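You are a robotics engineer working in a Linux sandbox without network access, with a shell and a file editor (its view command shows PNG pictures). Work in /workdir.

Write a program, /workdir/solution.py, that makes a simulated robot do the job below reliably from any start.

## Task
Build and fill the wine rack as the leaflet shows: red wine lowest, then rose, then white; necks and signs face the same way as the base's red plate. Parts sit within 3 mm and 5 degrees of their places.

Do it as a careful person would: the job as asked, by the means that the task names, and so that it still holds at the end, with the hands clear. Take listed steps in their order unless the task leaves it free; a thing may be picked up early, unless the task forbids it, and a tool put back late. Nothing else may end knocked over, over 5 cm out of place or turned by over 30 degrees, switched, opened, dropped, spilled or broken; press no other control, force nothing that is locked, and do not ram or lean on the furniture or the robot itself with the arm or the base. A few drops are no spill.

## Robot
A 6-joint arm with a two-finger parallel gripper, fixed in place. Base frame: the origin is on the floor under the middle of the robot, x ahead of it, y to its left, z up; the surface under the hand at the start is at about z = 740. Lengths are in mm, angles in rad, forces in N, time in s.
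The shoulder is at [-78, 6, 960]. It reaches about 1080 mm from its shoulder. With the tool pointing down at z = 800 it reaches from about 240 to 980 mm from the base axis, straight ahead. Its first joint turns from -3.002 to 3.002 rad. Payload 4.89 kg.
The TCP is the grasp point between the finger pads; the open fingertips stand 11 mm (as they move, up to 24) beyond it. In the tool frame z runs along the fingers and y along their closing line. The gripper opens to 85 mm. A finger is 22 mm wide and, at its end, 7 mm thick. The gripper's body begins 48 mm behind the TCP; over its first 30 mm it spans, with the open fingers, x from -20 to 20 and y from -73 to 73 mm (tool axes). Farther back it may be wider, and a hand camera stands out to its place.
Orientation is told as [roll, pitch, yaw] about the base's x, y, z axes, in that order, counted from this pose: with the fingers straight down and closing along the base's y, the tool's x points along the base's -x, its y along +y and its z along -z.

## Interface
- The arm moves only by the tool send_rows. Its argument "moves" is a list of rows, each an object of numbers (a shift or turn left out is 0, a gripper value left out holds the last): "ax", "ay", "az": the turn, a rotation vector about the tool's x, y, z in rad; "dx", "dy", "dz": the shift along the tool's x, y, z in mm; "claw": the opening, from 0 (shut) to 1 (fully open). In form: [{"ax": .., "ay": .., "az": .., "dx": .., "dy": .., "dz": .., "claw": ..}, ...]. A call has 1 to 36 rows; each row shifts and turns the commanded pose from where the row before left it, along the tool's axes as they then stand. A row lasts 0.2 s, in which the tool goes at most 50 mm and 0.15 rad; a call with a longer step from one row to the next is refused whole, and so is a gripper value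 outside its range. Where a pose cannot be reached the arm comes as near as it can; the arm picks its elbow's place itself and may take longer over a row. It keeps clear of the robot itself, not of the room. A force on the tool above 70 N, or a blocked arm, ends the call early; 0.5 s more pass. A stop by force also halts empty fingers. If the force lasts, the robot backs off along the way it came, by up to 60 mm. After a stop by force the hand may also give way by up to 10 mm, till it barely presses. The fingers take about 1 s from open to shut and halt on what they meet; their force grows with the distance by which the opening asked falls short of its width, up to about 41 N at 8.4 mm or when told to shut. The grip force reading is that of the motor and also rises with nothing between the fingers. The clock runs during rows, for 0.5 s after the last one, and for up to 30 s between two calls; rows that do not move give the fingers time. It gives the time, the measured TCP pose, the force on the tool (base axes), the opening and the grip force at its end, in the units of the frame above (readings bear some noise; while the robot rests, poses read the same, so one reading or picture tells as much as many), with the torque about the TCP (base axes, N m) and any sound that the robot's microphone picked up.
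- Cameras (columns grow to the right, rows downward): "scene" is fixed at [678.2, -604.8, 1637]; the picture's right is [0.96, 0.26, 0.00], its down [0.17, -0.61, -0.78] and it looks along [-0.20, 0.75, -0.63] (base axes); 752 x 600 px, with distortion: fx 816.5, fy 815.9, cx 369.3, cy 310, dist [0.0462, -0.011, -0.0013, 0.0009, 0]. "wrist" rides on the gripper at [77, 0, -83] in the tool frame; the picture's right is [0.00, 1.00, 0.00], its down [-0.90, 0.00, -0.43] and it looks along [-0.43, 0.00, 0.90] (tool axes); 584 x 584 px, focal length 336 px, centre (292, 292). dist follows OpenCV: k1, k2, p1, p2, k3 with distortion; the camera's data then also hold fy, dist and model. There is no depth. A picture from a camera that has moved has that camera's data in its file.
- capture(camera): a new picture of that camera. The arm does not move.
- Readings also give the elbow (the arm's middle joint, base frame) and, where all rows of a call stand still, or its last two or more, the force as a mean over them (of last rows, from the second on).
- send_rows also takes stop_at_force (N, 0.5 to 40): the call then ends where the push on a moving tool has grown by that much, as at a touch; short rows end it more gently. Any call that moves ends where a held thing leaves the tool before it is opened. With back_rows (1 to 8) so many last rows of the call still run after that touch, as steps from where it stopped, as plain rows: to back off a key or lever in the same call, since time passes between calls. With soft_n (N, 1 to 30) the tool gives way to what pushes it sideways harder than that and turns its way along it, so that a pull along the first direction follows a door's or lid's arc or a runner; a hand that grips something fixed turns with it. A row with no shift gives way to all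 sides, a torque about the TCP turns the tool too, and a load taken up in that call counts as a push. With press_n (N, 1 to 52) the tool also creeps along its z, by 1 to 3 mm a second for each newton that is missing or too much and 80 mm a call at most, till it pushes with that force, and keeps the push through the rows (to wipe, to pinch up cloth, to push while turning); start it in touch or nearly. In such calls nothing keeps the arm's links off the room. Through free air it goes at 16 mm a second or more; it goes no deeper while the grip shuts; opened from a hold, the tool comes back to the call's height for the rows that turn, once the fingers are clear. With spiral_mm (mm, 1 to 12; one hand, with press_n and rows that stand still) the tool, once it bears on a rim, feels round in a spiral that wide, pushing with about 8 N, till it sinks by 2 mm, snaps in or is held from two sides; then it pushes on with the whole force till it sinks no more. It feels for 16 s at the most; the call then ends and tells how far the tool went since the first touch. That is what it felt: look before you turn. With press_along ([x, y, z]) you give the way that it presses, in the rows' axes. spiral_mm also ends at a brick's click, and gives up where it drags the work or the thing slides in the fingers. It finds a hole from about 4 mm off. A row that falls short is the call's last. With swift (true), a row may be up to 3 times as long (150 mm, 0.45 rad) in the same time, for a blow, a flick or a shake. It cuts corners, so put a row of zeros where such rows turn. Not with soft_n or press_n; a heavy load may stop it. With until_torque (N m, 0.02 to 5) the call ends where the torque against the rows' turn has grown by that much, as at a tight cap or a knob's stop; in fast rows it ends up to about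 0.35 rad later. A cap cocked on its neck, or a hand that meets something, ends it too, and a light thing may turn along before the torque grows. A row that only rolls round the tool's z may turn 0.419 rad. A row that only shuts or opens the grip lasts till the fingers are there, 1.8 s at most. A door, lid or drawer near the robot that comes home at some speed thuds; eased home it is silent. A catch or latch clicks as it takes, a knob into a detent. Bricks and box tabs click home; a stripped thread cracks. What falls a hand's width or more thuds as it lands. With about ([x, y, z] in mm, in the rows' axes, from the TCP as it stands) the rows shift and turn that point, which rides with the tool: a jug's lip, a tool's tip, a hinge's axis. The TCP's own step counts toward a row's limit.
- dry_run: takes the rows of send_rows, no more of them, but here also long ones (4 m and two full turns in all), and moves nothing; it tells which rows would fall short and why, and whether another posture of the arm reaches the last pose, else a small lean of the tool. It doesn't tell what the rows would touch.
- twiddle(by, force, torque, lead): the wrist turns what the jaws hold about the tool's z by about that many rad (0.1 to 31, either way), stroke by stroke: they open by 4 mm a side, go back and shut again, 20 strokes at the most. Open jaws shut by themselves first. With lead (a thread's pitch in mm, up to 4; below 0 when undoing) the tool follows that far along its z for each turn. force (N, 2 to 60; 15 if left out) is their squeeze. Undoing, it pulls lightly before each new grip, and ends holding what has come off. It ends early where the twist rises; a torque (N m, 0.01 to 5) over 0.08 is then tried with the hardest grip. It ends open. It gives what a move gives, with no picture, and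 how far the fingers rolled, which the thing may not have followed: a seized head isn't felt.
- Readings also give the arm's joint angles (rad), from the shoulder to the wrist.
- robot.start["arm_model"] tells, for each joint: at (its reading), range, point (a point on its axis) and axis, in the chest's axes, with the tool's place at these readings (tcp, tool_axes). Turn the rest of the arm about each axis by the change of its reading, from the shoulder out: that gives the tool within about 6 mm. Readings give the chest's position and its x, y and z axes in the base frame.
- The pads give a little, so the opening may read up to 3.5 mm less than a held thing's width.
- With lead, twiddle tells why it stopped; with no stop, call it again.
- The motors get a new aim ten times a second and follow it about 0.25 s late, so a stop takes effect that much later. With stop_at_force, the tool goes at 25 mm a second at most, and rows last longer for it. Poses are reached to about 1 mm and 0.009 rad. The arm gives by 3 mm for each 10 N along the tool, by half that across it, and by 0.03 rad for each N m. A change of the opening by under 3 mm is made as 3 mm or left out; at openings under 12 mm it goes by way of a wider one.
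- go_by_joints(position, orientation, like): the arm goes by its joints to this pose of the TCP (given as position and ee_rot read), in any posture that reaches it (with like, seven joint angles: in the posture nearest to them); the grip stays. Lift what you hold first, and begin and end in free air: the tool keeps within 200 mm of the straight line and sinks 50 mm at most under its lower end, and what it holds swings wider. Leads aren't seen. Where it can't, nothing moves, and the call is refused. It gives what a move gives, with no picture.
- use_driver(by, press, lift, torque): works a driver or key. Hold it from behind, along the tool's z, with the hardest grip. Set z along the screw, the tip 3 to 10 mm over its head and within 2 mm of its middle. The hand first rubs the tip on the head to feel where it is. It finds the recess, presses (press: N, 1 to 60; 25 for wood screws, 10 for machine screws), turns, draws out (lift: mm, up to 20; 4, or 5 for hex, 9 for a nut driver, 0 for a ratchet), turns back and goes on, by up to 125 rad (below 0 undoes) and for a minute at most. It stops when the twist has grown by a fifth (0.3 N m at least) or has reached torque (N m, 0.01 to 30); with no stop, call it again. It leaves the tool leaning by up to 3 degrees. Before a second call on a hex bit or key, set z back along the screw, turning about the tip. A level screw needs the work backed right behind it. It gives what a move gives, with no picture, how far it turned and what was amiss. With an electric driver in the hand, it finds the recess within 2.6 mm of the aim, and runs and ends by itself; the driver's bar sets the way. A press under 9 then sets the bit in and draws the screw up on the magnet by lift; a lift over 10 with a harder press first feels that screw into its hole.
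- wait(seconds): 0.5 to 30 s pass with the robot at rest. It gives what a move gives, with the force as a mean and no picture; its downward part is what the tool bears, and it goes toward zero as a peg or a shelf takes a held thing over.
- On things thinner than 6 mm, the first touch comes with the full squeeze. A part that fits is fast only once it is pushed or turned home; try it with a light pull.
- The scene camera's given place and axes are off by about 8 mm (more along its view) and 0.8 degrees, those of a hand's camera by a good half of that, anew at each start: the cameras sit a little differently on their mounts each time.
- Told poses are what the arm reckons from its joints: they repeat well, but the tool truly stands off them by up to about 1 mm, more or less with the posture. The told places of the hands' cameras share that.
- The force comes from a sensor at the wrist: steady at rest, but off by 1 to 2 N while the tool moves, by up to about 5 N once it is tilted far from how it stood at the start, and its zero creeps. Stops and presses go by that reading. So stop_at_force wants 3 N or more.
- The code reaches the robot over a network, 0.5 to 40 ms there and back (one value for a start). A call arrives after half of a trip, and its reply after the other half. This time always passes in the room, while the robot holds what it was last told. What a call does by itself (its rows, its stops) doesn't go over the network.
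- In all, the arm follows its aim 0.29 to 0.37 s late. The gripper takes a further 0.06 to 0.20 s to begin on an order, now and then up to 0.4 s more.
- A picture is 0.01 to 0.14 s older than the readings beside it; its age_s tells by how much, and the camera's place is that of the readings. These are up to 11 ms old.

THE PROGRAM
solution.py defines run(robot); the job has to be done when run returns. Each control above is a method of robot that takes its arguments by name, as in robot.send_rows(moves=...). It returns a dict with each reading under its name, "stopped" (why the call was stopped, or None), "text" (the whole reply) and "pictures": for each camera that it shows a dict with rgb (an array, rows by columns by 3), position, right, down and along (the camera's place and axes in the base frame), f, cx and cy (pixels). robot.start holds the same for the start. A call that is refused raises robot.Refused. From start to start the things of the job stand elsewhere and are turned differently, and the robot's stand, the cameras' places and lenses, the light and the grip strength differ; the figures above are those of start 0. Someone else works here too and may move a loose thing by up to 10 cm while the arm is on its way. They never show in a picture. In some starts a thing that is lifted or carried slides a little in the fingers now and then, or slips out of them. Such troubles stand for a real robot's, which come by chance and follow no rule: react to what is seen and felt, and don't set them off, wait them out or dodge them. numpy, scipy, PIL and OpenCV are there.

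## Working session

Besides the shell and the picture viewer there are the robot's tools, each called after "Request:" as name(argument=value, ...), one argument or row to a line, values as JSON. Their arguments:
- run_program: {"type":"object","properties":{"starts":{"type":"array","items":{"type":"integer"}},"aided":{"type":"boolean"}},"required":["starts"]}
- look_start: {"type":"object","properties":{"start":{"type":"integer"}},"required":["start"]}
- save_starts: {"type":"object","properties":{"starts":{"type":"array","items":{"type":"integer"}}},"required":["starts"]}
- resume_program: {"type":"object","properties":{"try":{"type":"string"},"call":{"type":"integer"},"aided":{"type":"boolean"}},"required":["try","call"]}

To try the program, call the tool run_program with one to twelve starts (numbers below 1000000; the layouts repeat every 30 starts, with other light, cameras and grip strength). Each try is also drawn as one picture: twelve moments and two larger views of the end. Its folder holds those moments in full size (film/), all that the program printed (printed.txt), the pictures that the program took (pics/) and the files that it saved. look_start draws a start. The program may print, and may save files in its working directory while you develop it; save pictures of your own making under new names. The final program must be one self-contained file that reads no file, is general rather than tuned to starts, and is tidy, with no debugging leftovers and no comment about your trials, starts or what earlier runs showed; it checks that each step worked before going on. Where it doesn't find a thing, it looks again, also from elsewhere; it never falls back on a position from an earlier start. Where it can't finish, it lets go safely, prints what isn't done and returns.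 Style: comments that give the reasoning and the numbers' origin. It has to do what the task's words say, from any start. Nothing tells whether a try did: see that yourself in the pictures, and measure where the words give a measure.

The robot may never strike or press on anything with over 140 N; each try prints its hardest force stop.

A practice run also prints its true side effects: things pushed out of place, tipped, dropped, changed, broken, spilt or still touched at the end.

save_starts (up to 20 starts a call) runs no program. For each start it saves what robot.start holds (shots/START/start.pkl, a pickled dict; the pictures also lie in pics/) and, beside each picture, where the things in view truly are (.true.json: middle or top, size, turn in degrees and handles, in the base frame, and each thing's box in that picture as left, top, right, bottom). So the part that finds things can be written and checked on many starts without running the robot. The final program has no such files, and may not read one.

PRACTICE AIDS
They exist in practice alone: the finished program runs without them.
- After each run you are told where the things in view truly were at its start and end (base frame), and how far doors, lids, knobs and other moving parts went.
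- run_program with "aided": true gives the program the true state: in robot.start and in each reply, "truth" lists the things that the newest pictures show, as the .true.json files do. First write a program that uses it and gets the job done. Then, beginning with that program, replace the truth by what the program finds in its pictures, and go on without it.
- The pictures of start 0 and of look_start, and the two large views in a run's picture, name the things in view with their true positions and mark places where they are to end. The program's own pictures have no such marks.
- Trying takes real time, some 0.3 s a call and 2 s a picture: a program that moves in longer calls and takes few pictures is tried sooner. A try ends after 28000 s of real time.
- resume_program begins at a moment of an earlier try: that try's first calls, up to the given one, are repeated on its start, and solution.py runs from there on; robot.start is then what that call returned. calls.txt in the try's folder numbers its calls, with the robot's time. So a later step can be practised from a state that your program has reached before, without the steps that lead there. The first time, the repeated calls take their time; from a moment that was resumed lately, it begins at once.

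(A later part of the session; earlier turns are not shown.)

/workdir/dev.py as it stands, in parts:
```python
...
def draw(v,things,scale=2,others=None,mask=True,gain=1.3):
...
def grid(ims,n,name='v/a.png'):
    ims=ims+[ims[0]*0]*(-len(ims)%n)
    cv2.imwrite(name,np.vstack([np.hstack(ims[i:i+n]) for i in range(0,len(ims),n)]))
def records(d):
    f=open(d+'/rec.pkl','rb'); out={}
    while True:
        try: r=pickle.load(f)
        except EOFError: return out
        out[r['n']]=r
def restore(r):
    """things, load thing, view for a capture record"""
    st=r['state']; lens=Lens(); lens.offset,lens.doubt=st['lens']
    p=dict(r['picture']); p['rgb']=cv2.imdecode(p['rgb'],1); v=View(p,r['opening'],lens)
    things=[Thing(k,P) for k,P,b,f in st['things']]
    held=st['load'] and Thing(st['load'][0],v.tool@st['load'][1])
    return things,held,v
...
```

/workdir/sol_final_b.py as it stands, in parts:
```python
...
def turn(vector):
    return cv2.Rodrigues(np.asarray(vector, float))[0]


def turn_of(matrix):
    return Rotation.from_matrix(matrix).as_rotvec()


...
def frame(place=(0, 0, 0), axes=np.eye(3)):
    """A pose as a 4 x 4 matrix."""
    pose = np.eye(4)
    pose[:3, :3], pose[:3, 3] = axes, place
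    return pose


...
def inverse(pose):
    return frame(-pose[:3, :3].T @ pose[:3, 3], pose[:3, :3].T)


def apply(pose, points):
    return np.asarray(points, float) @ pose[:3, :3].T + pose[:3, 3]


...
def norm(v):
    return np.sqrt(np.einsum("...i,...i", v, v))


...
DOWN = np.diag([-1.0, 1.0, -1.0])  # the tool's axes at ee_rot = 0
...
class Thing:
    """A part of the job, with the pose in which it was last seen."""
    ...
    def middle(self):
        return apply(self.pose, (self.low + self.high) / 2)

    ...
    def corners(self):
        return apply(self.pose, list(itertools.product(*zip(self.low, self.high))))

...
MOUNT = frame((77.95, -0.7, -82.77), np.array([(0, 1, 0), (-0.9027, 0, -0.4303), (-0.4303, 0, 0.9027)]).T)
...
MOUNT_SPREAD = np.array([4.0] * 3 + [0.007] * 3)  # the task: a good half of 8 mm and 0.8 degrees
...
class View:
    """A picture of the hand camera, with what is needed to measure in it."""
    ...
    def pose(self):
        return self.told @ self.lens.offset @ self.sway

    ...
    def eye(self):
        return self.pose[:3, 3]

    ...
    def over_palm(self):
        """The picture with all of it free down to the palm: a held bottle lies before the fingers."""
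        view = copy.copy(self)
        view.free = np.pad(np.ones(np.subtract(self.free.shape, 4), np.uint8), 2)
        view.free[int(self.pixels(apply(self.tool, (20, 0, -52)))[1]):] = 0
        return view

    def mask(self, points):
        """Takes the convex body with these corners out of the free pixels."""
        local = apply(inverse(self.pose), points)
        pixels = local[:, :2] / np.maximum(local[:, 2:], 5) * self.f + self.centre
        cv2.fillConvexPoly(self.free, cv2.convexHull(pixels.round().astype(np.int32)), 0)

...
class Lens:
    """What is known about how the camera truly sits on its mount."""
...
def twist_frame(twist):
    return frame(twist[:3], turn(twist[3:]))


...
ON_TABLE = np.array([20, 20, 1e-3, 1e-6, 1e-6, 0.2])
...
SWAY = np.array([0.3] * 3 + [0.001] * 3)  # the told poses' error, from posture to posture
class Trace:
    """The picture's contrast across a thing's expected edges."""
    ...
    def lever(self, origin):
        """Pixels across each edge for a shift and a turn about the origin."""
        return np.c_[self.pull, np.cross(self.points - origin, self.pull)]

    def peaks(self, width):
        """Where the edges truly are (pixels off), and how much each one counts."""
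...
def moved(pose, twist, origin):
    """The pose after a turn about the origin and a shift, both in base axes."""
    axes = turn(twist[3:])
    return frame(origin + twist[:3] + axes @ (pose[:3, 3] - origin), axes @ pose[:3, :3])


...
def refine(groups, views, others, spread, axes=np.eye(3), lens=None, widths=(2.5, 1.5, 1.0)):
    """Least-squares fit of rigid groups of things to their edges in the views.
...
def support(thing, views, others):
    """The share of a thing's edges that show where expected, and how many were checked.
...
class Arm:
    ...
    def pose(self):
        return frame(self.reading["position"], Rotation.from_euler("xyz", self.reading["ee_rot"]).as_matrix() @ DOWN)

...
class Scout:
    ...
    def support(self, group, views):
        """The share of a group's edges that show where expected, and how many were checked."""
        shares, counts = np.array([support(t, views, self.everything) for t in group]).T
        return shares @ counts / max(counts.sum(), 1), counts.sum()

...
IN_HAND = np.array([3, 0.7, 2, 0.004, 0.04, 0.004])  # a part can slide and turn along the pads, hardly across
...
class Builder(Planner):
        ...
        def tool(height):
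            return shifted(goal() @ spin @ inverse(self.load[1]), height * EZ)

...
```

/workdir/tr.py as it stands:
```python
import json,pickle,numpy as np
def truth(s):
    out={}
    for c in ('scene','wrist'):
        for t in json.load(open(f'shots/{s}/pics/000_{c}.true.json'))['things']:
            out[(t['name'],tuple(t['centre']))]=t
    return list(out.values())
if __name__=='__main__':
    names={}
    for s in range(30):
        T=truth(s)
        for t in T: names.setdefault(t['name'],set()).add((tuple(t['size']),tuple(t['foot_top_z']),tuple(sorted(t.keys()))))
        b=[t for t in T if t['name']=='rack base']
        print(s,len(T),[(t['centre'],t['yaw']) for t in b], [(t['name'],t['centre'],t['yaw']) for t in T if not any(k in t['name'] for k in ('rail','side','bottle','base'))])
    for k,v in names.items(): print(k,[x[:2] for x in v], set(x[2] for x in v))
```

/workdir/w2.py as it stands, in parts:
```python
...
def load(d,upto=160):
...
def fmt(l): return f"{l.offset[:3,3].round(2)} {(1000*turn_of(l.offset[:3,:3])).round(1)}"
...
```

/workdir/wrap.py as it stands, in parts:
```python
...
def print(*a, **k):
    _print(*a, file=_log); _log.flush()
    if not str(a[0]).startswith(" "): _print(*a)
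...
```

View /workdir/v/a.png

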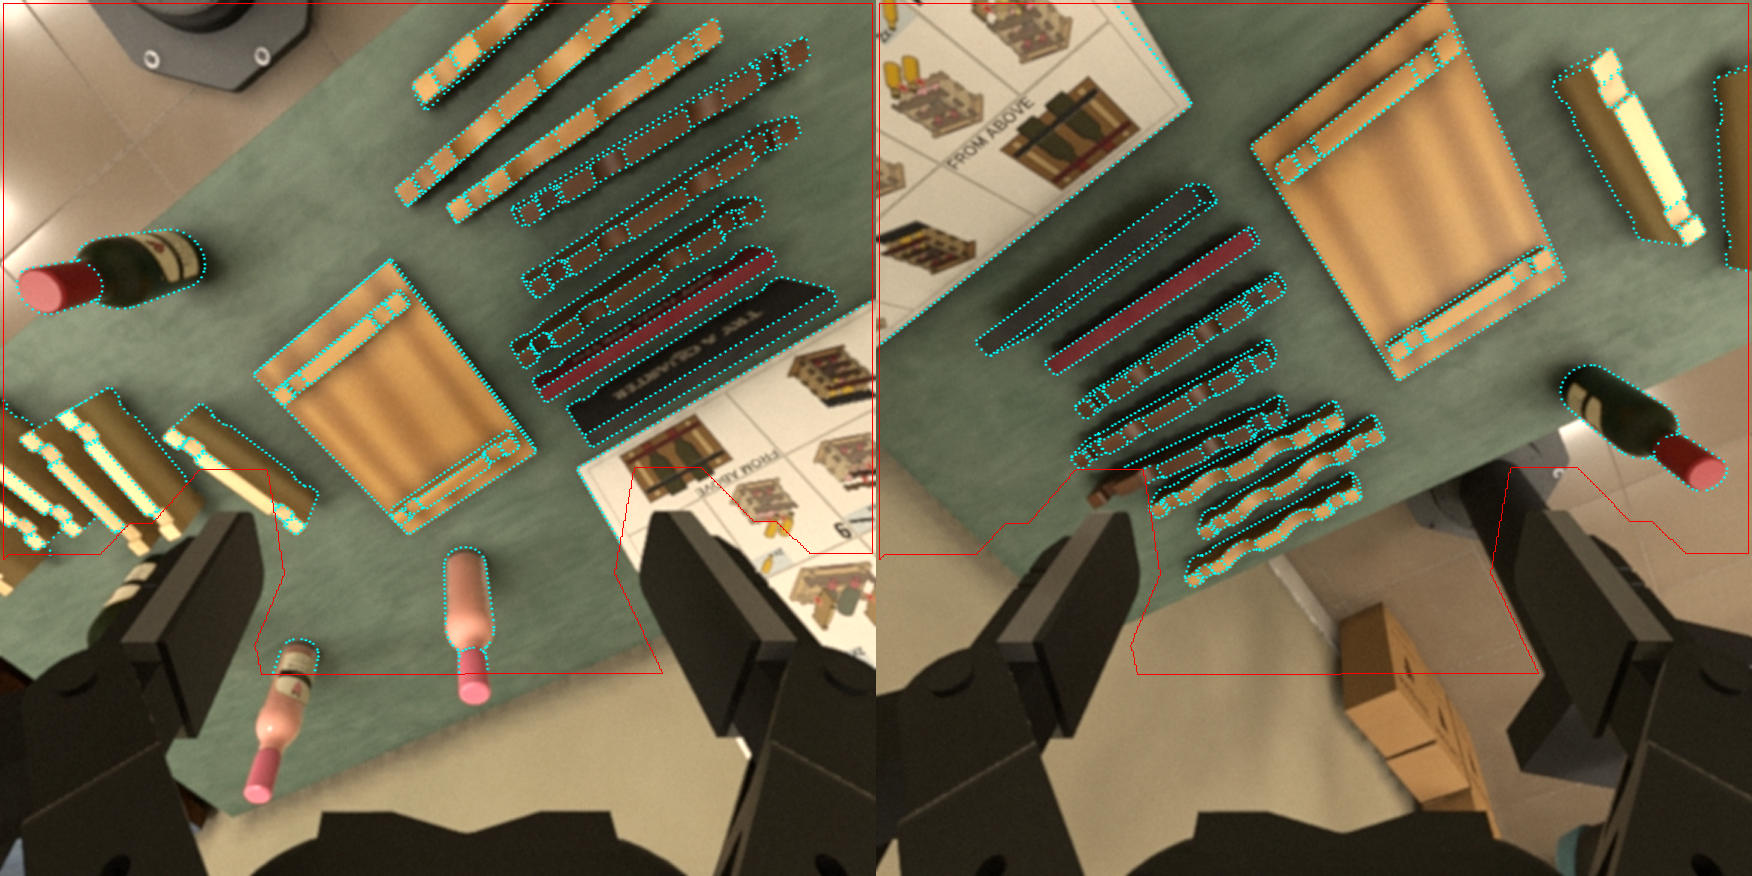

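```bash
cd /workdir && cat > w4.py <<'E'
import sys
from w2 import *
import dev
def bundle(pairs,groups,lens,widths=(3,2,1.2,1),zfree=False,sway=SWAY):
    """pairs: (view, [(group index, thing)], others)"""
    G=len(groups); V=len(pairs); count=G+1+V; stiff=np.zeros((6*count,6*count)); total=np.zeros((count,6))
    sp=ON_TABLE.copy()
    if zfree: sp[2:5]=(3,.01,.01)
    for k in range(count): stiff[6*k:6*k+6,6*k:6*k+6]=np.diag((sp if k<G else MOUNT_SPREAD*3 if k==G else sway)**-2.)
    total[G]=np.r_[lens.offset[:3,3],turn_of(lens.offset[:3,:3])]
    for v,_,_ in pairs: v.sway=np.eye(4)
    for width in widths:
        origins=[np.mean([t.middle for t in g],0) for g in groups]; terms=[]
        for vi,(view,items,others) in enumerate(pairs):
            for g,thing in items:
                tr=Trace(view,thing,others,2*width+1)
                if len(tr.points)<3: continue
                off,w=tr.peaks(width); cam=-tr.lever(view.eye)@np.kron(np.eye(2),view.pose[:3,:3])
                idx=(6*np.array([g,G,G+1+vi])[:,None]+np.arange(6)).ravel()
                terms.append((idx,np.c_[tr.lever(origins[g]),cam,cam],off,w*np.where(tr.clean,1,.05)))
        step=np.zeros(6*count)
        for scale in np.array([1,.5,.3,.3])*width:
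            L,Rr=stiff.copy(),-stiff@total.ravel()
            for idx,lev,off,w in terms:
                w=w/(1+((off-lev@step[idx])/scale)**2)**2; L[np.ix_(idx,idx)]+=lev.T@(lev*w[:,None]); Rr[idx]+=lev.T@(w*off)
            step=np.linalg.solve(L,Rr)
        step=step.reshape(count,6); total+=step
        for g,tw,o in zip(groups,step,origins):
            for t in g: t.pose=moved(t.pose,tw,o)
        lens.offset=twist_frame(total[G])
        for (v,_,_),tw in zip(pairs,total[G+1:]): v.sway=twist_frame(tw)
    return total
def close_pairs(later,things):
    pairs=[]
    for n,v,st in later:
        cur=[Thing(k,P) for k,P,b,f in st['things']]
        if st['load']: v.mask(Thing(st['load'][0],v.tool@st['load'][1]).corners())
        items=[]; others=[]
        for c in cur:
            m=[i for i,t in enumerate(things) if t.kind==c.kind and norm(t.middle-c.middle)<4]
            if m and not c.is_bottle and c.kind!='leaflet':
                others.append(things[m[0]])
                if norm(c.middle-v.eye)<380: items.append((m[0],things[m[0]]))
            else: others.append(c)
        if items: pairs.append((v,items,others))
    return pairs
if __name__=='__main__':
  for d in sys.argv[1:]:
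    lens,sv,later,things=load(d,125); o=lens.offset.copy()
    print(d[-3:],'run        ',fmt(lens))
    cp=close_pairs(later,things); sp=[(v,list(enumerate(things)),things) for v in sv]; G=[[t] for t in things]
    b=[t for t in things if t.kind=='base'][0]
    bundle(cp,G,lens); print('    close only ',fmt(lens),len(cp),b.middle.round(1))
    T=bundle(cp+sp,G,lens); print('    both       ',fmt(lens),b.middle.round(1)); print('    sway z close',T[len(G)+1:][:len(cp),2].mean().round(2))
    T=bundle(cp+sp,G,lens,zfree=True); print('    both, z free',fmt(lens),b.middle.round(1), np.mean([t.pose[2,3] for t in things if not t.is_bottle]).round(2))
E
(python w4.py runs/033_start333 runs/033_start319 runs/033_start334 > /tmp/a.txt 2>&1 &); python w4.py runs/030_start288 runs/030_start304 runs/030_start282; sleep 20; cat /tmp/a.txt
```

```text
288 run         [8.08 4.22 6.55] [-4.6  0.8  0.9]
    close only  [8.32 4.33 6.72] [-3.4  0.1  1.2] 25 [529. 495. 758.]
    both        [8.25 4.21 6.68] [-4.3  0.4  0.9] [528.9 494.9 758. ]
    sway z close -0.0
    both, z free [8.33 4.05 6.97] [-4.4  0.2  0.9] [529.  494.9 757.9] 739.57
304 run         [-0.74 -1.41  1.46] [ 3.7 -2.5  1.5]
    close only  [-0.82 -1.49  1.48] [ 4.1 -1.2  1.5] 25 [414.7 598.  758. ]
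    both        [-0.76 -1.6   1.52] [ 3.6 -2.   1.4] [414.6 597.8 758. ]
    sway z close -0.0
    both, z free [-0.69 -1.57  1.45] [ 3.6 -2.2  1.5] [414.6 597.9 758.3] 739.94
282 run         [-2.6   0.38 -8.7 ] [-11.7   4.5   0.7]
    close only  [-3.15  0.56 -8.14] [-10.3   6.4   0.9] 22 [538.2 545.4 758. ]
    both        [-2.88  0.38 -8.26] [-11.2   5.2   0.8] [538.2 545.4 758. ]
    sway z close 0.05
    both, z free [-2.73  0.34 -8.36] [-11.3   4.8   0.6] [538.2 545.4 758.5] 739.87
333 run         [-1.76  9.53  6.92] [ 1.8 -1.7  2.3]
    close only  [-2.48  9.59  6.92] [ 3.  -0.   2.7] 21 [537.4 536.4 758. ]
    both        [-2.3   9.85  7.13] [ 2.9 -0.7  2.7] [537.5 536.7 758. ]
    sway z close -0.01
    both, z free [-2.11  9.82  7.23] [ 2.7 -1.1  2.8] [537.6 536.7 758.1] 739.72
319 run         [ -2.31   3.57 -13.84] [ 0.5 -6.8 -2.9]
    close only  [ -2.08   3.06 -13.92] [ 0.6 -8.7 -3.2] 20 [416.7 445.3 758. ]
    both        [ -2.43   3.02 -13.91] [-0.3 -7.  -2.9] [416.7 445.3 758. ]
    sway z close 0.02
    both, z free [ -2.63   2.87 -13.64] [-0.2 -6.4 -2.6] [416.7 445.2 758.1] 739.4
334 run         [ 0.35  6.16 12.23] [-0.1  0.7 -3.7]
    close only  [ 0.2   5.96 12.45] [-0.1  1.2 -3.2] 25 [414.5 597.7 758. ]
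    both        [ 0.27  5.94 12.45] [-0.3  0.9 -3.5] [414.4 597.7 758. ]
    sway z close 0.01
    both, z free [ 0.36  5.79 12.73] [-0.2  0.6 -3.4] [414.5 597.7 757.9] 739.47
```

```bash
cd /workdir && awk '/^  # [0-9]+$/{n=$2} /==|down|pushed|sits|Setback|off|locate base/{print n": "$0}' runs/033_start333/log.txt | sed -n 38,100p | cut -c1-110
cat > w5.py <<'E'
import sys,pickle
from dev import *
def recs(d,want):
    f=open(d+'/rec.pkl','rb'); R={}
    while True:
        try: r=pickle.load(f)
        except EOFError: break
        if r['n'] in want: R[r['n']]=r
        if r['n']>max(want): break
    return R
def after(d,ns):
    """view n with the model as it stood at the next call"""
    R=recs(d,set(ns)|{n+1 for n in ns}); out=[]
    for n in ns:
        r=dict(R[n]); r['state']=R[n+1]['state']; out.append((n,)+restore(r)+(r['state'],))
    return out
if __name__=='__main__':
    d=sys.argv[1]; ims=[]
    for n,things,held,v,st in after(d,[int(a) for a in sys.argv[2:]]):
        im=draw(v,things+([held] if held else []),1.6,mask=False,gain=1.0); cv2.putText(im,str(n),(5,25),0,.8,(255,255,255),2); ims.append(im)
    grid(ims,2)
E
```

```text
182:    locate base 5 [  0.62 447.  ] [0.221 0.001]
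184:    locate base 5 [  0.68 326.  ] [1.462 0.004]
184:    off [-0.03 -1.84  0.25] 0.003
184:    down [-0.57  0.54  9.05] [ 0.1 -0.3  0.8]
184:    pushed [-0.37  0.54  8.95] [0.2 0.  0.6]
189:    locate base 5 [  0.62 327.  ] [0.548 0.003]
189:    off [0.31 0.06 1.18] 0.0097
189:    down [-0.31  0.14  8.42] [ 0.1 -0.2  0.3]
189:    pushed [-0.01  0.24  8.42] [-0.5  0.   0.9]
194:    locate base 5 [  0.59 322.  ] [0.619 0.004]
194:    off [-0.1   0.31  1.23] 0.0028
194:    down [ 0.1  -0.01  7.77] [-0.6 -0.1  1.3]
194:    pushed [ 0.1  -0.41  7.67] [-0.2  0.6  1. ]
194: Setback: the side board does not go home.
209:    locate base 5 [   0.7 1597. ] [1.537 0.003]
209:    sits red wine True [ 0.72  0.62 -0.  ] 0.007
209:    sits red wine True [ 1.15  0.9  -0.  ] 0.0
212:    locate base 5 [  0.65 448.  ] [0.929 0.   ]
214:    locate base 5 [  0.55 313.  ] [0.794 0.006]
214:    off [ 0.09 -0.15 -0.79] 0.0111
214:    down [-0.49  0.75  6.39] [-3.2  0.3  0.6]
214:    pushed [-0.89  0.95  0.19] [-3.   0.5 -0.3]
221:    locate base 5 [  0.62 659.  ] [0.829 0.004]
221:    sits side board True [-0.22 -0.73 -0.  ] 0.007
221:    sits red wine True [-0.03  2.42 -0.  ] 0.001
221:    sits red wine True [ 0.7   1.68 -0.  ] 0.002
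221:  == 4 red wine True t 436 cost 3.23 0 [ 0.  1. -0.]
231:    locate base 5 [  0.91 149.  ] [0.789 0.003]
233:    locate base 5 [  0.8 346. ] [1.136 0.005]
233:    off [-1.44 -1.11 -0.46] 0.0077
233:    down [-0.06 -0.29  1.86] [-0.8 -0.7 -2.5]
239:    locate base 5 [  0.76 696.  ] [1.221 0.003]
239:    sits red wine True [0.4  0.95 0.  ] 0.001
239:    sits side board True [ 0.32 -1.18  0.  ] 0.003
239:    sits red wine True [ 0.91  1.9  -0.  ] 0.005
239:  == 5 side board True t 472 cost 3.0 1.0 [ 0. -0.  1.]
250:    locate base 6 [  0.65 591.  ] [0.136 0.   ]
252:    locate base 6 [  0.46 376.  ] [0.915 0.001]
252: Setback: the base is not where it was.
263:    locate base 6 [   0.76 2400.  ] [0.126 0.001]
263:    sits red wine True [0.65 2.45 0.  ] 0.006
263:    sits side board True [ 0.13 -0.91  0.  ] 0.0
263:    sits red wine True [ 1.1   1.43 -0.  ] 0.002
265:    locate base 6 [  0.74 571.  ] [0.323 0.001]
267:    locate base 6 [  0.59 377.  ] [0.748 0.001]
267:    off [-1.46 -1.2  -0.61] 0.0091
267:    down [-0.64  0.    7.51] [-0.3 -0.1  0.7]
267:    pushed [-0.74  0.    7.41] [-0.7 -0.3  0.7]
272:    locate base 6 [  0.55 361.  ] [0.171 0.001]
272:    off [-0.61  0.11  0.08] 0.0048
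272:    down [-1.09  0.79  6.32] [-0.9 -0.2  0.3]
272:    pushed [-0.69  0.19  5.22] [-0.7 -0.1 -0.5]
277:    locate base 6 [  0.54 370.  ] [0.436 0.003]
277:    off [ 0.64 -0.86 -0.93] 0.01
277:    down [-0.14  0.26  7.63] [-0.9 -0.3  1.2]
277:    pushed [-0.24  0.26  7.63] [-0.7 -0.6  1.7]
277: Setback: the side board does not go home.
292:    locate base 6 [   0.69 2230.  ] [1.263 0.   ]
292:    sits red wine True [ 0.25  2.68 -0.  ] 0.001
292:    sits side board True [ 0.18 -0.87  0.  ] 0.002
292:    sits red wine True [ 0.88  1.74 -0.  ] 0.005
328:    locate base 6 [   0.7 4034. ] [0.381 0.002]
328:    sits red wine True [ 0.98  1.81 -0.  ] 0.0
```

```bash
cd /workdir && python w5.py runs/033_start333 184 194 252 277
```

```text
(no output)
```

View /workdir/v/a.png

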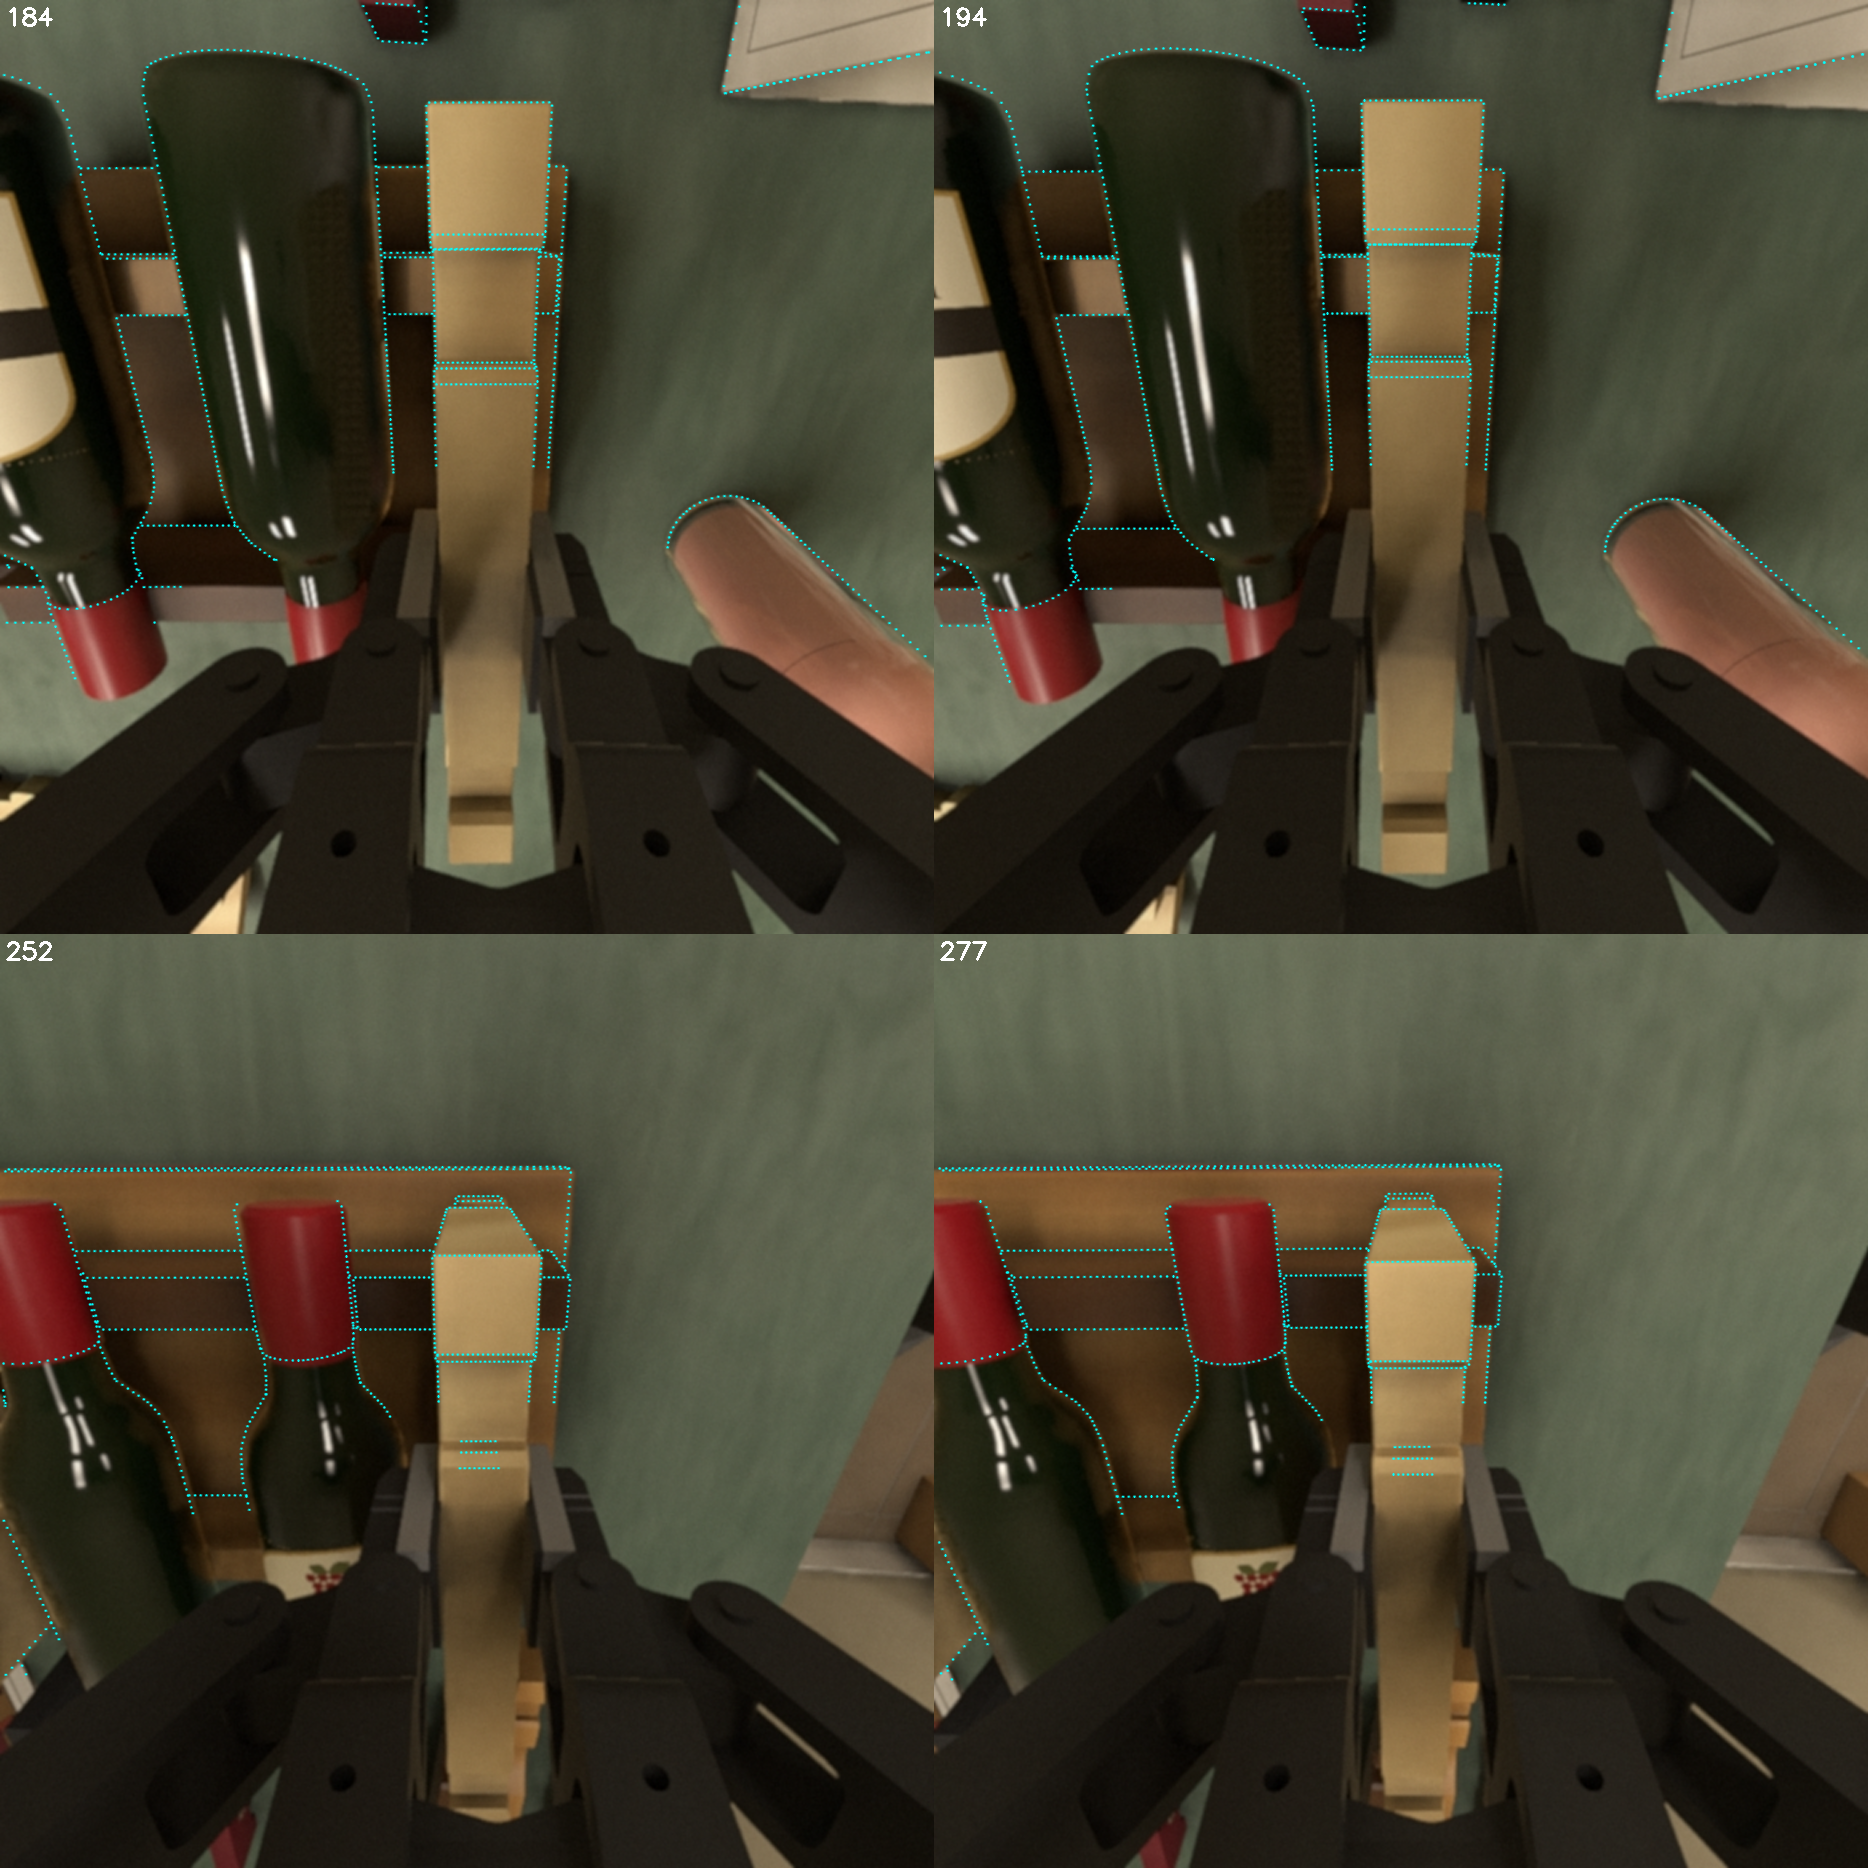

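```bash
cd /workdir && cat > w6.py <<'E'
from w5 import *
d=sys.argv[1]; ims=[]
for n,things,held,v,st in after(d,[int(a) for a in sys.argv[2:]]):
    axes=v.tool[:3,:3]; p0=held.pose.copy(); vp=v.over_palm()
    im0=draw(vp,[held],2,mask=True,gain=1.0)
    refine([[held]],[vp],[],IN_HAND,axes,widths=(6,4,2.5,1.5,1))
    n0=apply(p0,[(-55,0,3),(55,0,3)]); n1=apply(held.pose,[(-55,0,3),(55,0,3)])
    print(n,held.kind,'notch shift (tool axes)',((n1-n0)@axes).round(2).tolist(),'turn',(axes.T@turn_of(held.pose[:3,:3]@p0[:3,:3].T)).round(3),support(held,[vp],[]), 'pitch before/after',p0[2,0].round(3),held.pose[2,0].round(3))
    im=draw(vp,[held],2,mask=True,gain=1.0)
    ims+=[im0[:,480:740],im[:,480:740]]
grid(ims,len(ims))
E
python w6.py runs/033_start333 184 194 252 277
```

```text
184 side board notch shift (tool axes) [[-0.28, -0.01, -0.03], [-0.26, -0.16, -0.56]] turn [-0.    -0.005  0.001] (0.8584208015267176, 323) pitch before/after 0.001 0.006
194 side board notch shift (tool axes) [[0.63, 0.0, 0.11], [0.58, -0.0, 1.28]] turn [-0.     0.011  0.   ] (0.898610551751913, 321) pitch before/after -0.0 -0.011
252 side board notch shift (tool axes) [[-0.01, -0.06, -0.05], [-0.01, -0.05, -0.01]] turn [ 0.001 -0.     0.   ] (0.9235507246376811, 247) pitch before/after -0.004 -0.004
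277 side board notch shift (tool axes) [[0.0, 0.12, -0.06], [0.0, -0.02, -0.03]] turn [ 0.001 -0.    -0.001] (0.9488897648140848, 247) pitch before/after 0.004 0.003
```

View /workdir/v/a.png

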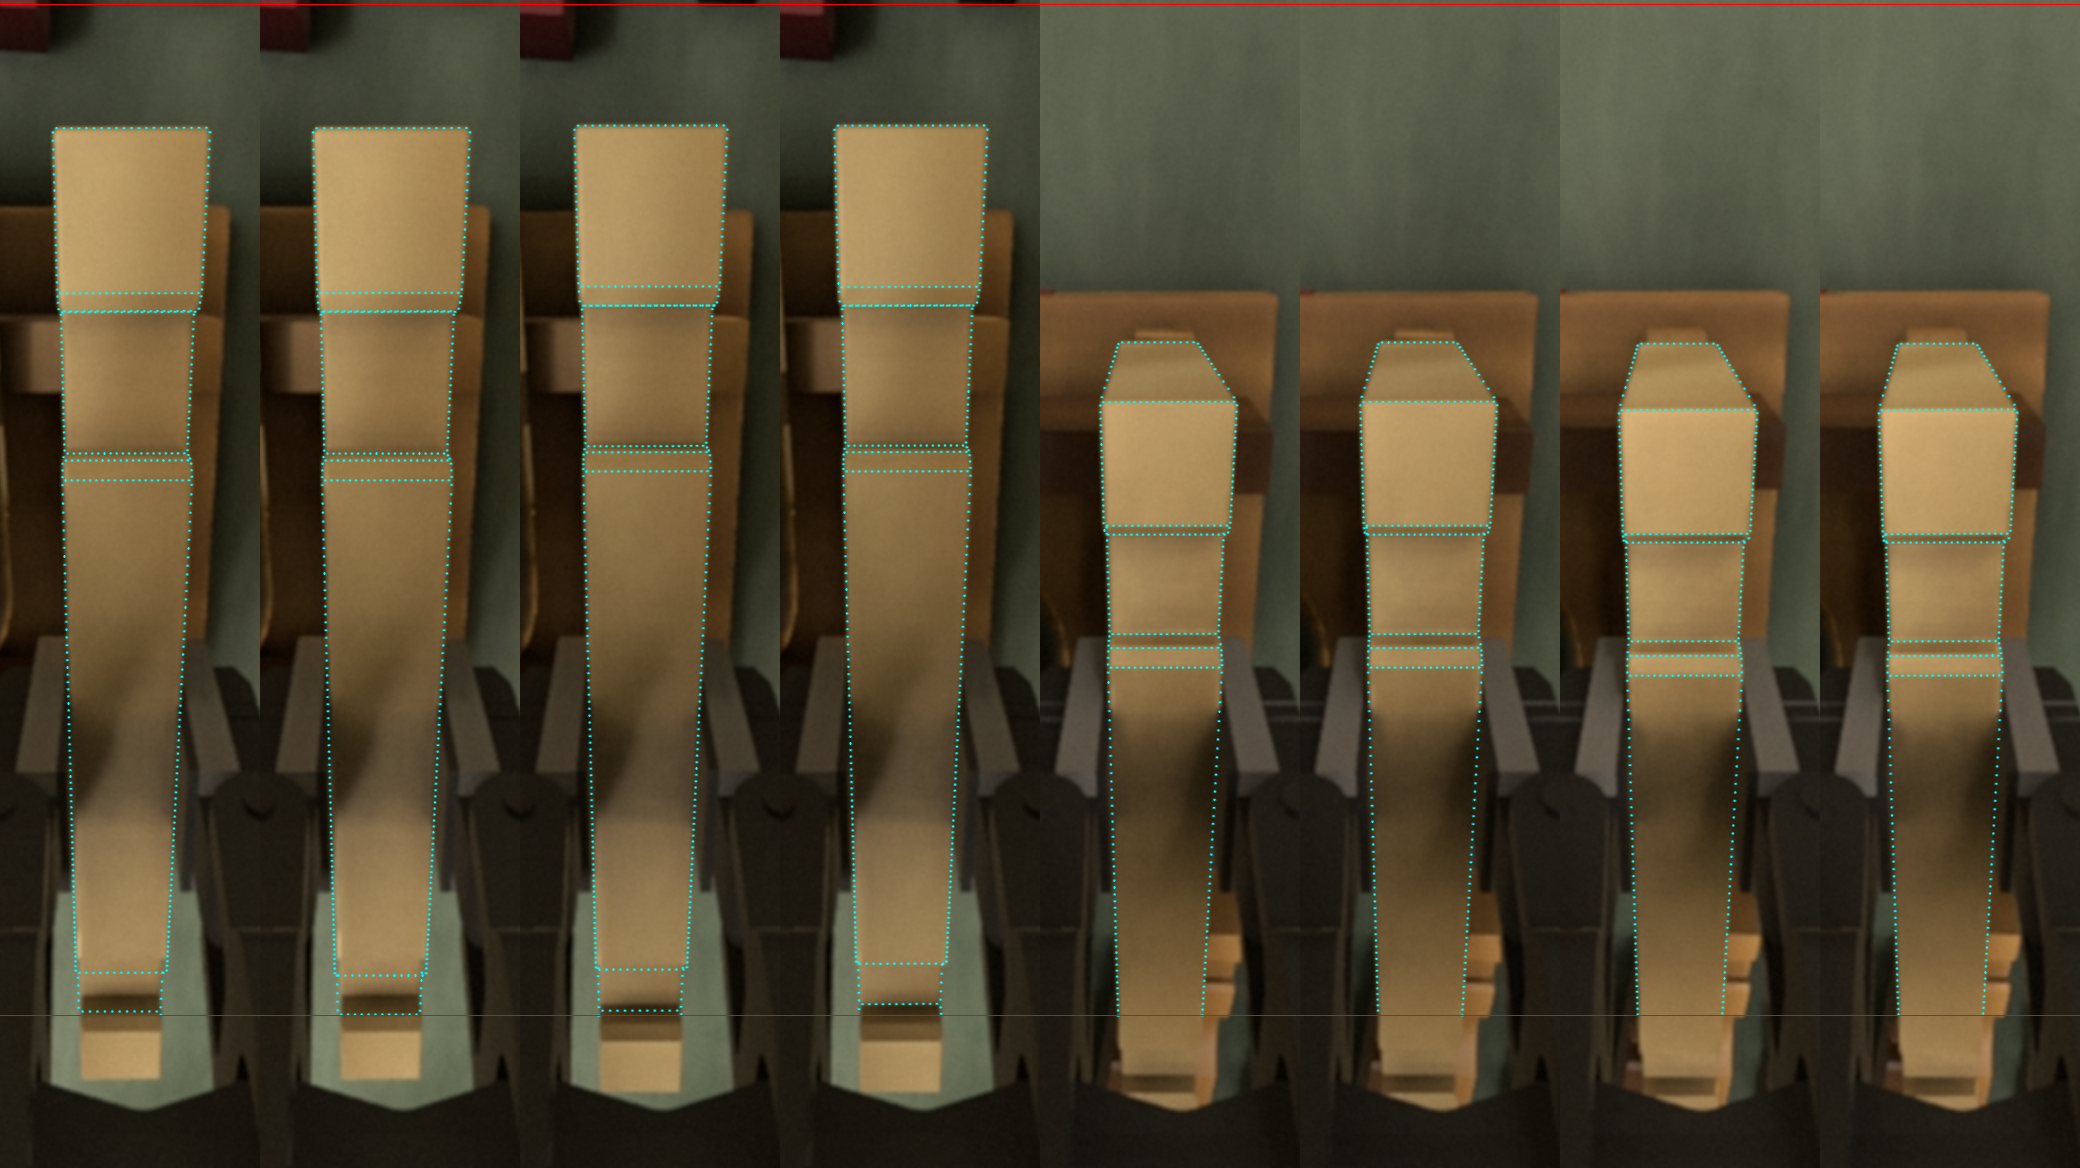

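```bash
cd /workdir && cat > w7.py <<'E'
import sys,pickle,glob,re
from dev import *
for s in (0,1,333,319,334,288,304,282,1001,1002,1003,1004):
    try: st=pickle.load(open(f'shots/{s}/start.pkl','rb'))
    except Exception as e: continue
    v=View(st['pictures']['wrist'],85,Lens()); P=frame(st['position'],Rotation.from_euler('xyz',st['ee_rot']).as_matrix()@DOWN)
    M=inverse(P)@v.told; print(s,M[:3,3].round(2),(1000*turn_of(MOUNT[:3,:3].T@M[:3,:3])).round(1))
for d in sorted(glob.glob('runs/03[03]*')):
    L=open(d+'/log.txt').read().split('\n'); out={'bar':[],'board':[],'wine':[]}; kind=None; first=False; sit=[]
    for l in L:
        if l.startswith(' =='): kind='wine' if 'wine' in l else 'board' if 'board' in l else 'bar'; first=True
        if 'in hand' in l and first:
            g=re.findall(r'\[([^\]]*)\]',l); out[kind].append(np.r_[np.array(g[1].split(),float),1000*float(g[2].split()[1])]); first=False
        if 'sits' in l and 'wine' in l and kind=='wine':
            sit.append(float(re.findall(r'\[([^\]]*)\]',l)[0].split()[1])); kind=None
    print(d[-3:],*[f"{k} {np.median(v,0).round(1)}" for k,v in out.items()],'sit y',np.round(sit,1)[:8])
E
python w7.py
```

```text
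0 [ 78.   -0.6 -82.8] [-0.9  0.1 -1.6]
1 [ 77.8  -0.8 -83.3] [-0.   0.4  2.4]
333 [ 80.54  -0.8  -81.36] [-1.5  2.3  1.7]
319 [ 76.9   -0.59 -80.2 ] [-0.2 -0.1 -2.3]
334 [ 78.   -0.9 -82.7] [ 0.4 -0.9  0.1]
288 [ 78.1  -0.5 -82.8] [ 0.9 -0.7 -2.8]
304 [ 78.04  -0.84 -82.96] [ 0.3  0.3 -2.2]
282 [ 77.83  -0.8  -82.76] [0.1 2.4 1.2]
1001 [ 77.94  -0.64 -82.86] [ 1.8 -1.3  0.6]
1002 [ 78.   -0.9 -82.6] [ 0.2 -0.9 -1.5]
1003 [ 77.7  -0.5 -82.6] [ 2.  -0.  -0.1]
1004 [ 80.3  -0.6 -81.7] [0.4 0.9 1. ]
274 bar [ 0.1  0.  -1.2 -8. ] board [ 0.1 -0.  -0.8 -6. ] wine [-0.1  0.1 -1.1 -0.5] sit y [-0.2  0.5  0.4 -0.7 -0.9  1. ]
282 bar [ 0.2  0.1 -0.5 -7. ] board [0.7 0.1 0.1 3. ] wine [ -0.    0.1  -0.7 -13. ] sit y [ 0.9  0.2 -0.2  1.4  1.1  0.5  1.1]
283 bar [-0.1 -0.  -0.3 -6. ] board [-0.2 -0.1 -0.4 -4.5] wine [  0.2  -0.1  -0.3 -27. ] sit y [-1.5  0.3 -1.1 -1.1 -0.4 -0.8  0.9]
286 bar [ 0.1 -0.1 -0.3 -1.5] board [ 0.1 -0.1  0.3  2. ] wine [-0.1 -0.  -0.6 -3.5] sit y [-0.5 -0.5 -0.6 -1.  -0.3 -1.4]
288 bar [ 0.  -0.1 -0.4 -2.5] board [ 0.1 -0.1  0.7 13. ] wine [  0.1  -0.3  -0.4 -12. ] sit y [-0.2 -0.8 -0.6 -0.4 -0.7  0.6]
289 bar [ -0.1  -0.1  -0.1 -13.5] board [ 0.5  0.  -0.1  3. ] wine [  0.2  -0.   -0.7 -20. ] sit y [-0.4 -0.8 -1.   0.7  0.8  0.1]
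291 bar [ 0.2  0.1 -0.3 -2. ] board [-0.   0.2 -0.3 -4.5] wine [ 0.   0.1 -0.1 -4. ] sit y [-1.1 -0.6  0.1  1.1 -1.4  0.1  0.2 -0.2]
292 bar [ 0.2 -0.1 -0.4 -7. ] board [ 0.5 -0.2  0.1  5.5] wine [-0.  -0.2 -1.1 -5. ] sit y [-0.2 -0.1  0.3 -0.1  1.   0.7]
297 bar [0.2 0.  0.2 1. ] board [ 0.3 -0.1  0.4  8.5] wine [ 0.1  0.  -0.2 -8. ] sit y [ 0.4 -0.2 -0.9  0.7 -1.   1.1]
298 bar [ 0.2  0.2 -0.5 -1. ] board [-0.2  0.2 -0.4 -2.5] wine [  0.1   0.2  -0.6 -16. ] sit y [-1.5 -0.4  0.1 -0.7 -0.6  0.2  0.5]
299 bar [ 0.  -0.1 -0.1 -3. ] board [-0.1 -0.2  0.  -3.5] wine [-0.4 -0.1  0.   2. ] sit y [-1.1 -0.2 -0.6 -0.3  0.6  0.8]
304 bar [-0.2 -0.2 -0.2 -7. ] board [-0.3 -0.2 -0.  -4. ] wine [-0.1 -0.2 -0.  -3. ] sit y [ 0.6  1.2 -0.3  0.  -0.2  0.5]
319 bar [  1.2   0.2  -3.6 -18. ] board [ 1.5  0.2 -1.6 11.5] wine [  1.3   0.3  -3.2 -21. ] sit y [ 0.3 -0.6 -0.6 -0.1  0.9  0.4  0.1]
333 bar [-2.5  0.3 -0.8 -2. ] board [-2.8  0.3 -0.5  6. ] wine [ -2.3   0.3  -1.  -17.5] sit y [1.2 0.9 1.  4.6 3.9 2.2 9.  4.4]
334 bar [ 0.1 -0.  -0.3  1. ] board [ 0.1 -0.  -0.4 -2. ] wine [ 0.  0. -0. -7.] sit y [-0.4  0.6 -2.1  0.5  0.1  0.4 -0.1]
```

```bash
cd /workdir; cat > w8.py <<'E'
import sys,pickle,glob,re
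from dev import *
A=[]
for f in glob.glob('shots/*/start.pkl'):
    st=pickle.load(open(f,'rb'))
    p=st['pictures']['wrist']; v=View(p,85,Lens()); P=frame(st['position'],Rotation.from_euler('xyz',st['ee_rot']).as_matrix()@DOWN)
    M=inverse(P)@v.told; A.append(np.r_[int(f.split('/')[1]),M[:3,3]-MOUNT[:3,3],1000*turn_of(MOUNT[:3,:3].T@M[:3,:3]),p['f'],p['cx'],p['cy']])
A=np.array(A); big=norm(A[:,1:4])>.8
print(len(A),'big',big.sum()); print(A[big].round(1)); print('rest sd',A[~big,1:].std(0).round(2),'mean',A[~big,1:].mean(0).round(2),'max',np.abs(A[:,4:7]).max(0))
for d in ('runs/033_start333','runs/033_start319'):
    f=open(d+'/rec.pkl','rb'); B=[]
    for i in range(300):
        r=pickle.load(f)
        if 'reading' in r: last=r['reading']
        elif r['name']=='capture':
            p=r['picture']; T=frame(p['position'],turn(turn_of(np.array([p['right'],p['down'],p['along']]).T))); P=frame(last['position'],Rotation.from_euler('xyz',last['ee_rot']).as_matrix()@DOWN)
            M=inverse(P)@T; B.append(np.r_[M[:3,3],1000*turn_of(MOUNT[:3,:3].T@M[:3,:3])])
    B=np.array(B); print(d,len(B),B.mean(0).round(2),B.std(0).round(2),np.abs(B-B.mean(0)).max(0).round(2))
E
python w8.py; grep -n "MOUNT\b\|Lens()\|View(\|camera_pose\|\.tool\b" src/*.py; cat ed.py; sed -n 1,60p src/70_space.py
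```

```text
76 big 4
[[ 319.    -1.1    0.1    2.6   -0.2   -0.1   -2.3  335.9  292.   292. ]
 [ 333.     2.6   -0.1    1.4   -1.5    2.3    1.7  335.9  292.   292. ]
 [1004.     2.4    0.1    1.1    0.4    0.9    1.   335.9  292.   292. ]
 [  18.     2.     0.3    0.9   -0.9    0.7    1.6  335.9  292.   292. ]]
rest sd [0.17 0.14 0.16 1.   0.85 1.11 0.   0.   0.  ] mean [ -0.03  -0.01   0.01   0.18   0.17  -0.21 335.9  292.   292.  ] max [2.671 2.351 3.055]
runs/033_start333 106 [ 80.58  -0.69 -81.5   -0.49  -0.67   0.8 ] [0.14 0.17 0.17 1.6  1.84 0.92] [0.49 0.51 0.43 3.89 3.86 2.4 ]
runs/033_start319 87 [ 76.65  -0.72 -80.11  -0.03   0.41  -0.7 ] [0.17 0.17 0.17 0.61 0.77 0.58] [0.41 0.46 0.47 1.36 1.91 1.38]
src/30_view.py:4:MOUNT = frame((77.95, -0.7, -82.77), np.array([(0, 1, 0), (-0.9027, 0, -0.4303), (-0.4303, 0, 0.9027)]).T)
src/30_view.py:5:MOUNT[:3, :3] = turn(turn_of(MOUNT[:3, :3]))
src/30_view.py:43:        self.tool = self.told @ inverse(MOUNT)
src/30_view.py:61:            self.mask(apply(self.tool, list(itertools.product(*zip(low - pad, high + pad)))))
src/30_view.py:67:        view.free[int(self.pixels(apply(self.tool, (20, 0, -52)))[1]):] = 0
src/60_arm.py:116:        return View(self.robot.capture(camera="wrist")["pictures"]["wrist"], self.opening, lens)
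src/80_look.py:14:def camera_pose(eye, axes):
src/80_look.py:15:    return frame(eye - axes @ MOUNT[:3, 3], axes)
src/80_look.py:27:        self.arm, self.lens = Arm(robot), Lens()
src/80_look.py:35:        self.table.learn(View(robot.start["pictures"]["wrist"], self.arm.opening, self.lens))
src/80_look.py:61:            self.load[0].pose = view.tool @ self.load[1]
src/80_look.py:85:                pose = camera_pose(eye, turn(EZ * (angle + spin)) @ turn(-EY * lean) @ DOWN)
src/80_look.py:110:                pose = camera_pose(eye, turn_onto(axes @ SIGHT, sight) @ axes)
src/85_plan.py:150:                    and thing.distance(apply(grasp.held, MOUNT[:3, 3])) > 25):
src/90_job.py:68:        part, axes = self.load[0], view.tool[:3, :3]
src/90_job.py:90:        self.load = (part, inverse(view.tool) @ part.pose)
def sub(f,a,b,n=1):
    f='/workdir/src/'+[x for x in __import__('os').listdir('/workdir/src') if x.startswith(f)][0]
    s=open(f).read(); assert s.count(a)>=1,(f,a); assert n==0 or s.count(a)==n,(f,a,s.count(a)); open(f,'w').write(s.replace(a,b))
def cut(f,a,b,new):
    f='/workdir/src/'+[x for x in __import__('os').listdir('/workdir/src') if x.startswith(f)][0]
    s=open(f).read(); i=s.index(a); j=s.index(b,i) if b else len(s); open(f,'w').write(s[:i]+new+s[j:])
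# ---------------------------------------------------------------- keeping clear

CAMERA_BOXES = [((60, -20, -124), (98, 20, -82)), ((35, -12, -128), (62, 12, -100))]  # with its bracket
# Least distances to other things: they grow with the doubt about each shape.
PAD_GAP, HAND_GAP, ARM_GAP, TRAVEL_GAP = 1.5, 4.0, 10.0, 20.0
EDGE_GAP = 118.0  # things are carried half a rail's length within the table's edge: the floor is out of reach


def box_points(low, high, pitch):
    """A grid that fills a box."""
    axes = [np.linspace(a, b, int(np.ceil((b - a) / pitch)) + 1) for a, b in zip(low, high)]
    return np.array(list(itertools.product(*axes)))


@functools.lru_cache(maxsize=None)
def hand_points(opening):
    """Points of the hand, closer together than a part is thick, and the gap that each needs."""
    points = np.vstack([box_points(low, high, 15) for low, high in [*hand_boxes(opening), *CAMERA_BOXES]])
    return points, np.where(points[:, 2] > fingertip(opening) - 39, PAD_GAP, HAND_GAP)


@functools.lru_cache(maxsize=None)
def load_points(kind, pitch=16):
    """Points on a part, in its own axes."""
    thing = Thing(kind, np.eye(4))
    if not thing.is_bottle:
        return box_points(thing.low, thing.high, pitch)
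    z, angle = np.meshgrid(np.linspace(0, BOTTLE_LENGTH, 12), np.linspace(0, 2 * np.pi, 8, endpoint=False))
    radius = np.interp(z, *BOTTLE_SIDE.T)
    return np.dstack([radius * np.cos(angle), radius * np.sin(angle), z]).reshape(-1, 3)


def over(part, things):
    """Those of the things that keep a part from being lifted: it is raised past the deepest joint."""
    points = np.vstack([apply(part.pose, load_points(part.kind, 10)) + height * EZ for height in (25, 45)])
    return [t for t in things if t is not part and norm(t.middle - part.middle) < 350 and t.distance(points).min() < -2]


CIRCLE = np.array([(np.cos(angle), np.sin(angle)) for angle in np.radians(np.arange(0, 360, 36))])
LONG_LINKS = 27  # the first balls, up to the forearm's end: the hand itself can run into these


def arm_balls(q):
    """The tool's pose, and balls (centre, radius) that cover the links.

    The sizes are from side views. The two long links take more room than they show: they touch things
    like cylinders round their joints' housings, of 86 and 58 mm radius, which end 60 mm beyond the joint.
    """
    tool, elbow, end, first, second = arm_points(q)
    aside, ahead, axis = unit(first - end), unit(second - first), tool[:3, 2]
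    links = [(HUB + 138 * aside, elbow + 138 * aside, 88, 12), (elbow - 20 * aside, elbow + 160 * aside, 64, 4),
             (elbow + 7 * aside, end + 7 * aside, 59, 12), (end - 25 * aside, first, 45, 6),
             (first - 25 * ahead, second, 45, 5), (second - 25 * axis, tool[:3, 3] - 112 * axis, 41, 7)]
    balls = [np.c_[np.linspace(a, b, count), np.full(count, radius)] for a, b, radius, count in links]
    for a, b, radius, _ in (links[0], links[2]):  # the cylinders' far rims
        along = unit(b - a)
        rim = b + 38 * along + (radius - 20) * CIRCLE @ np.array([aside, np.cross(along, aside)])
        balls.append(np.c_[rim, np.full(len(rim), 24)])
    return tool, np.vstack(balls)
```

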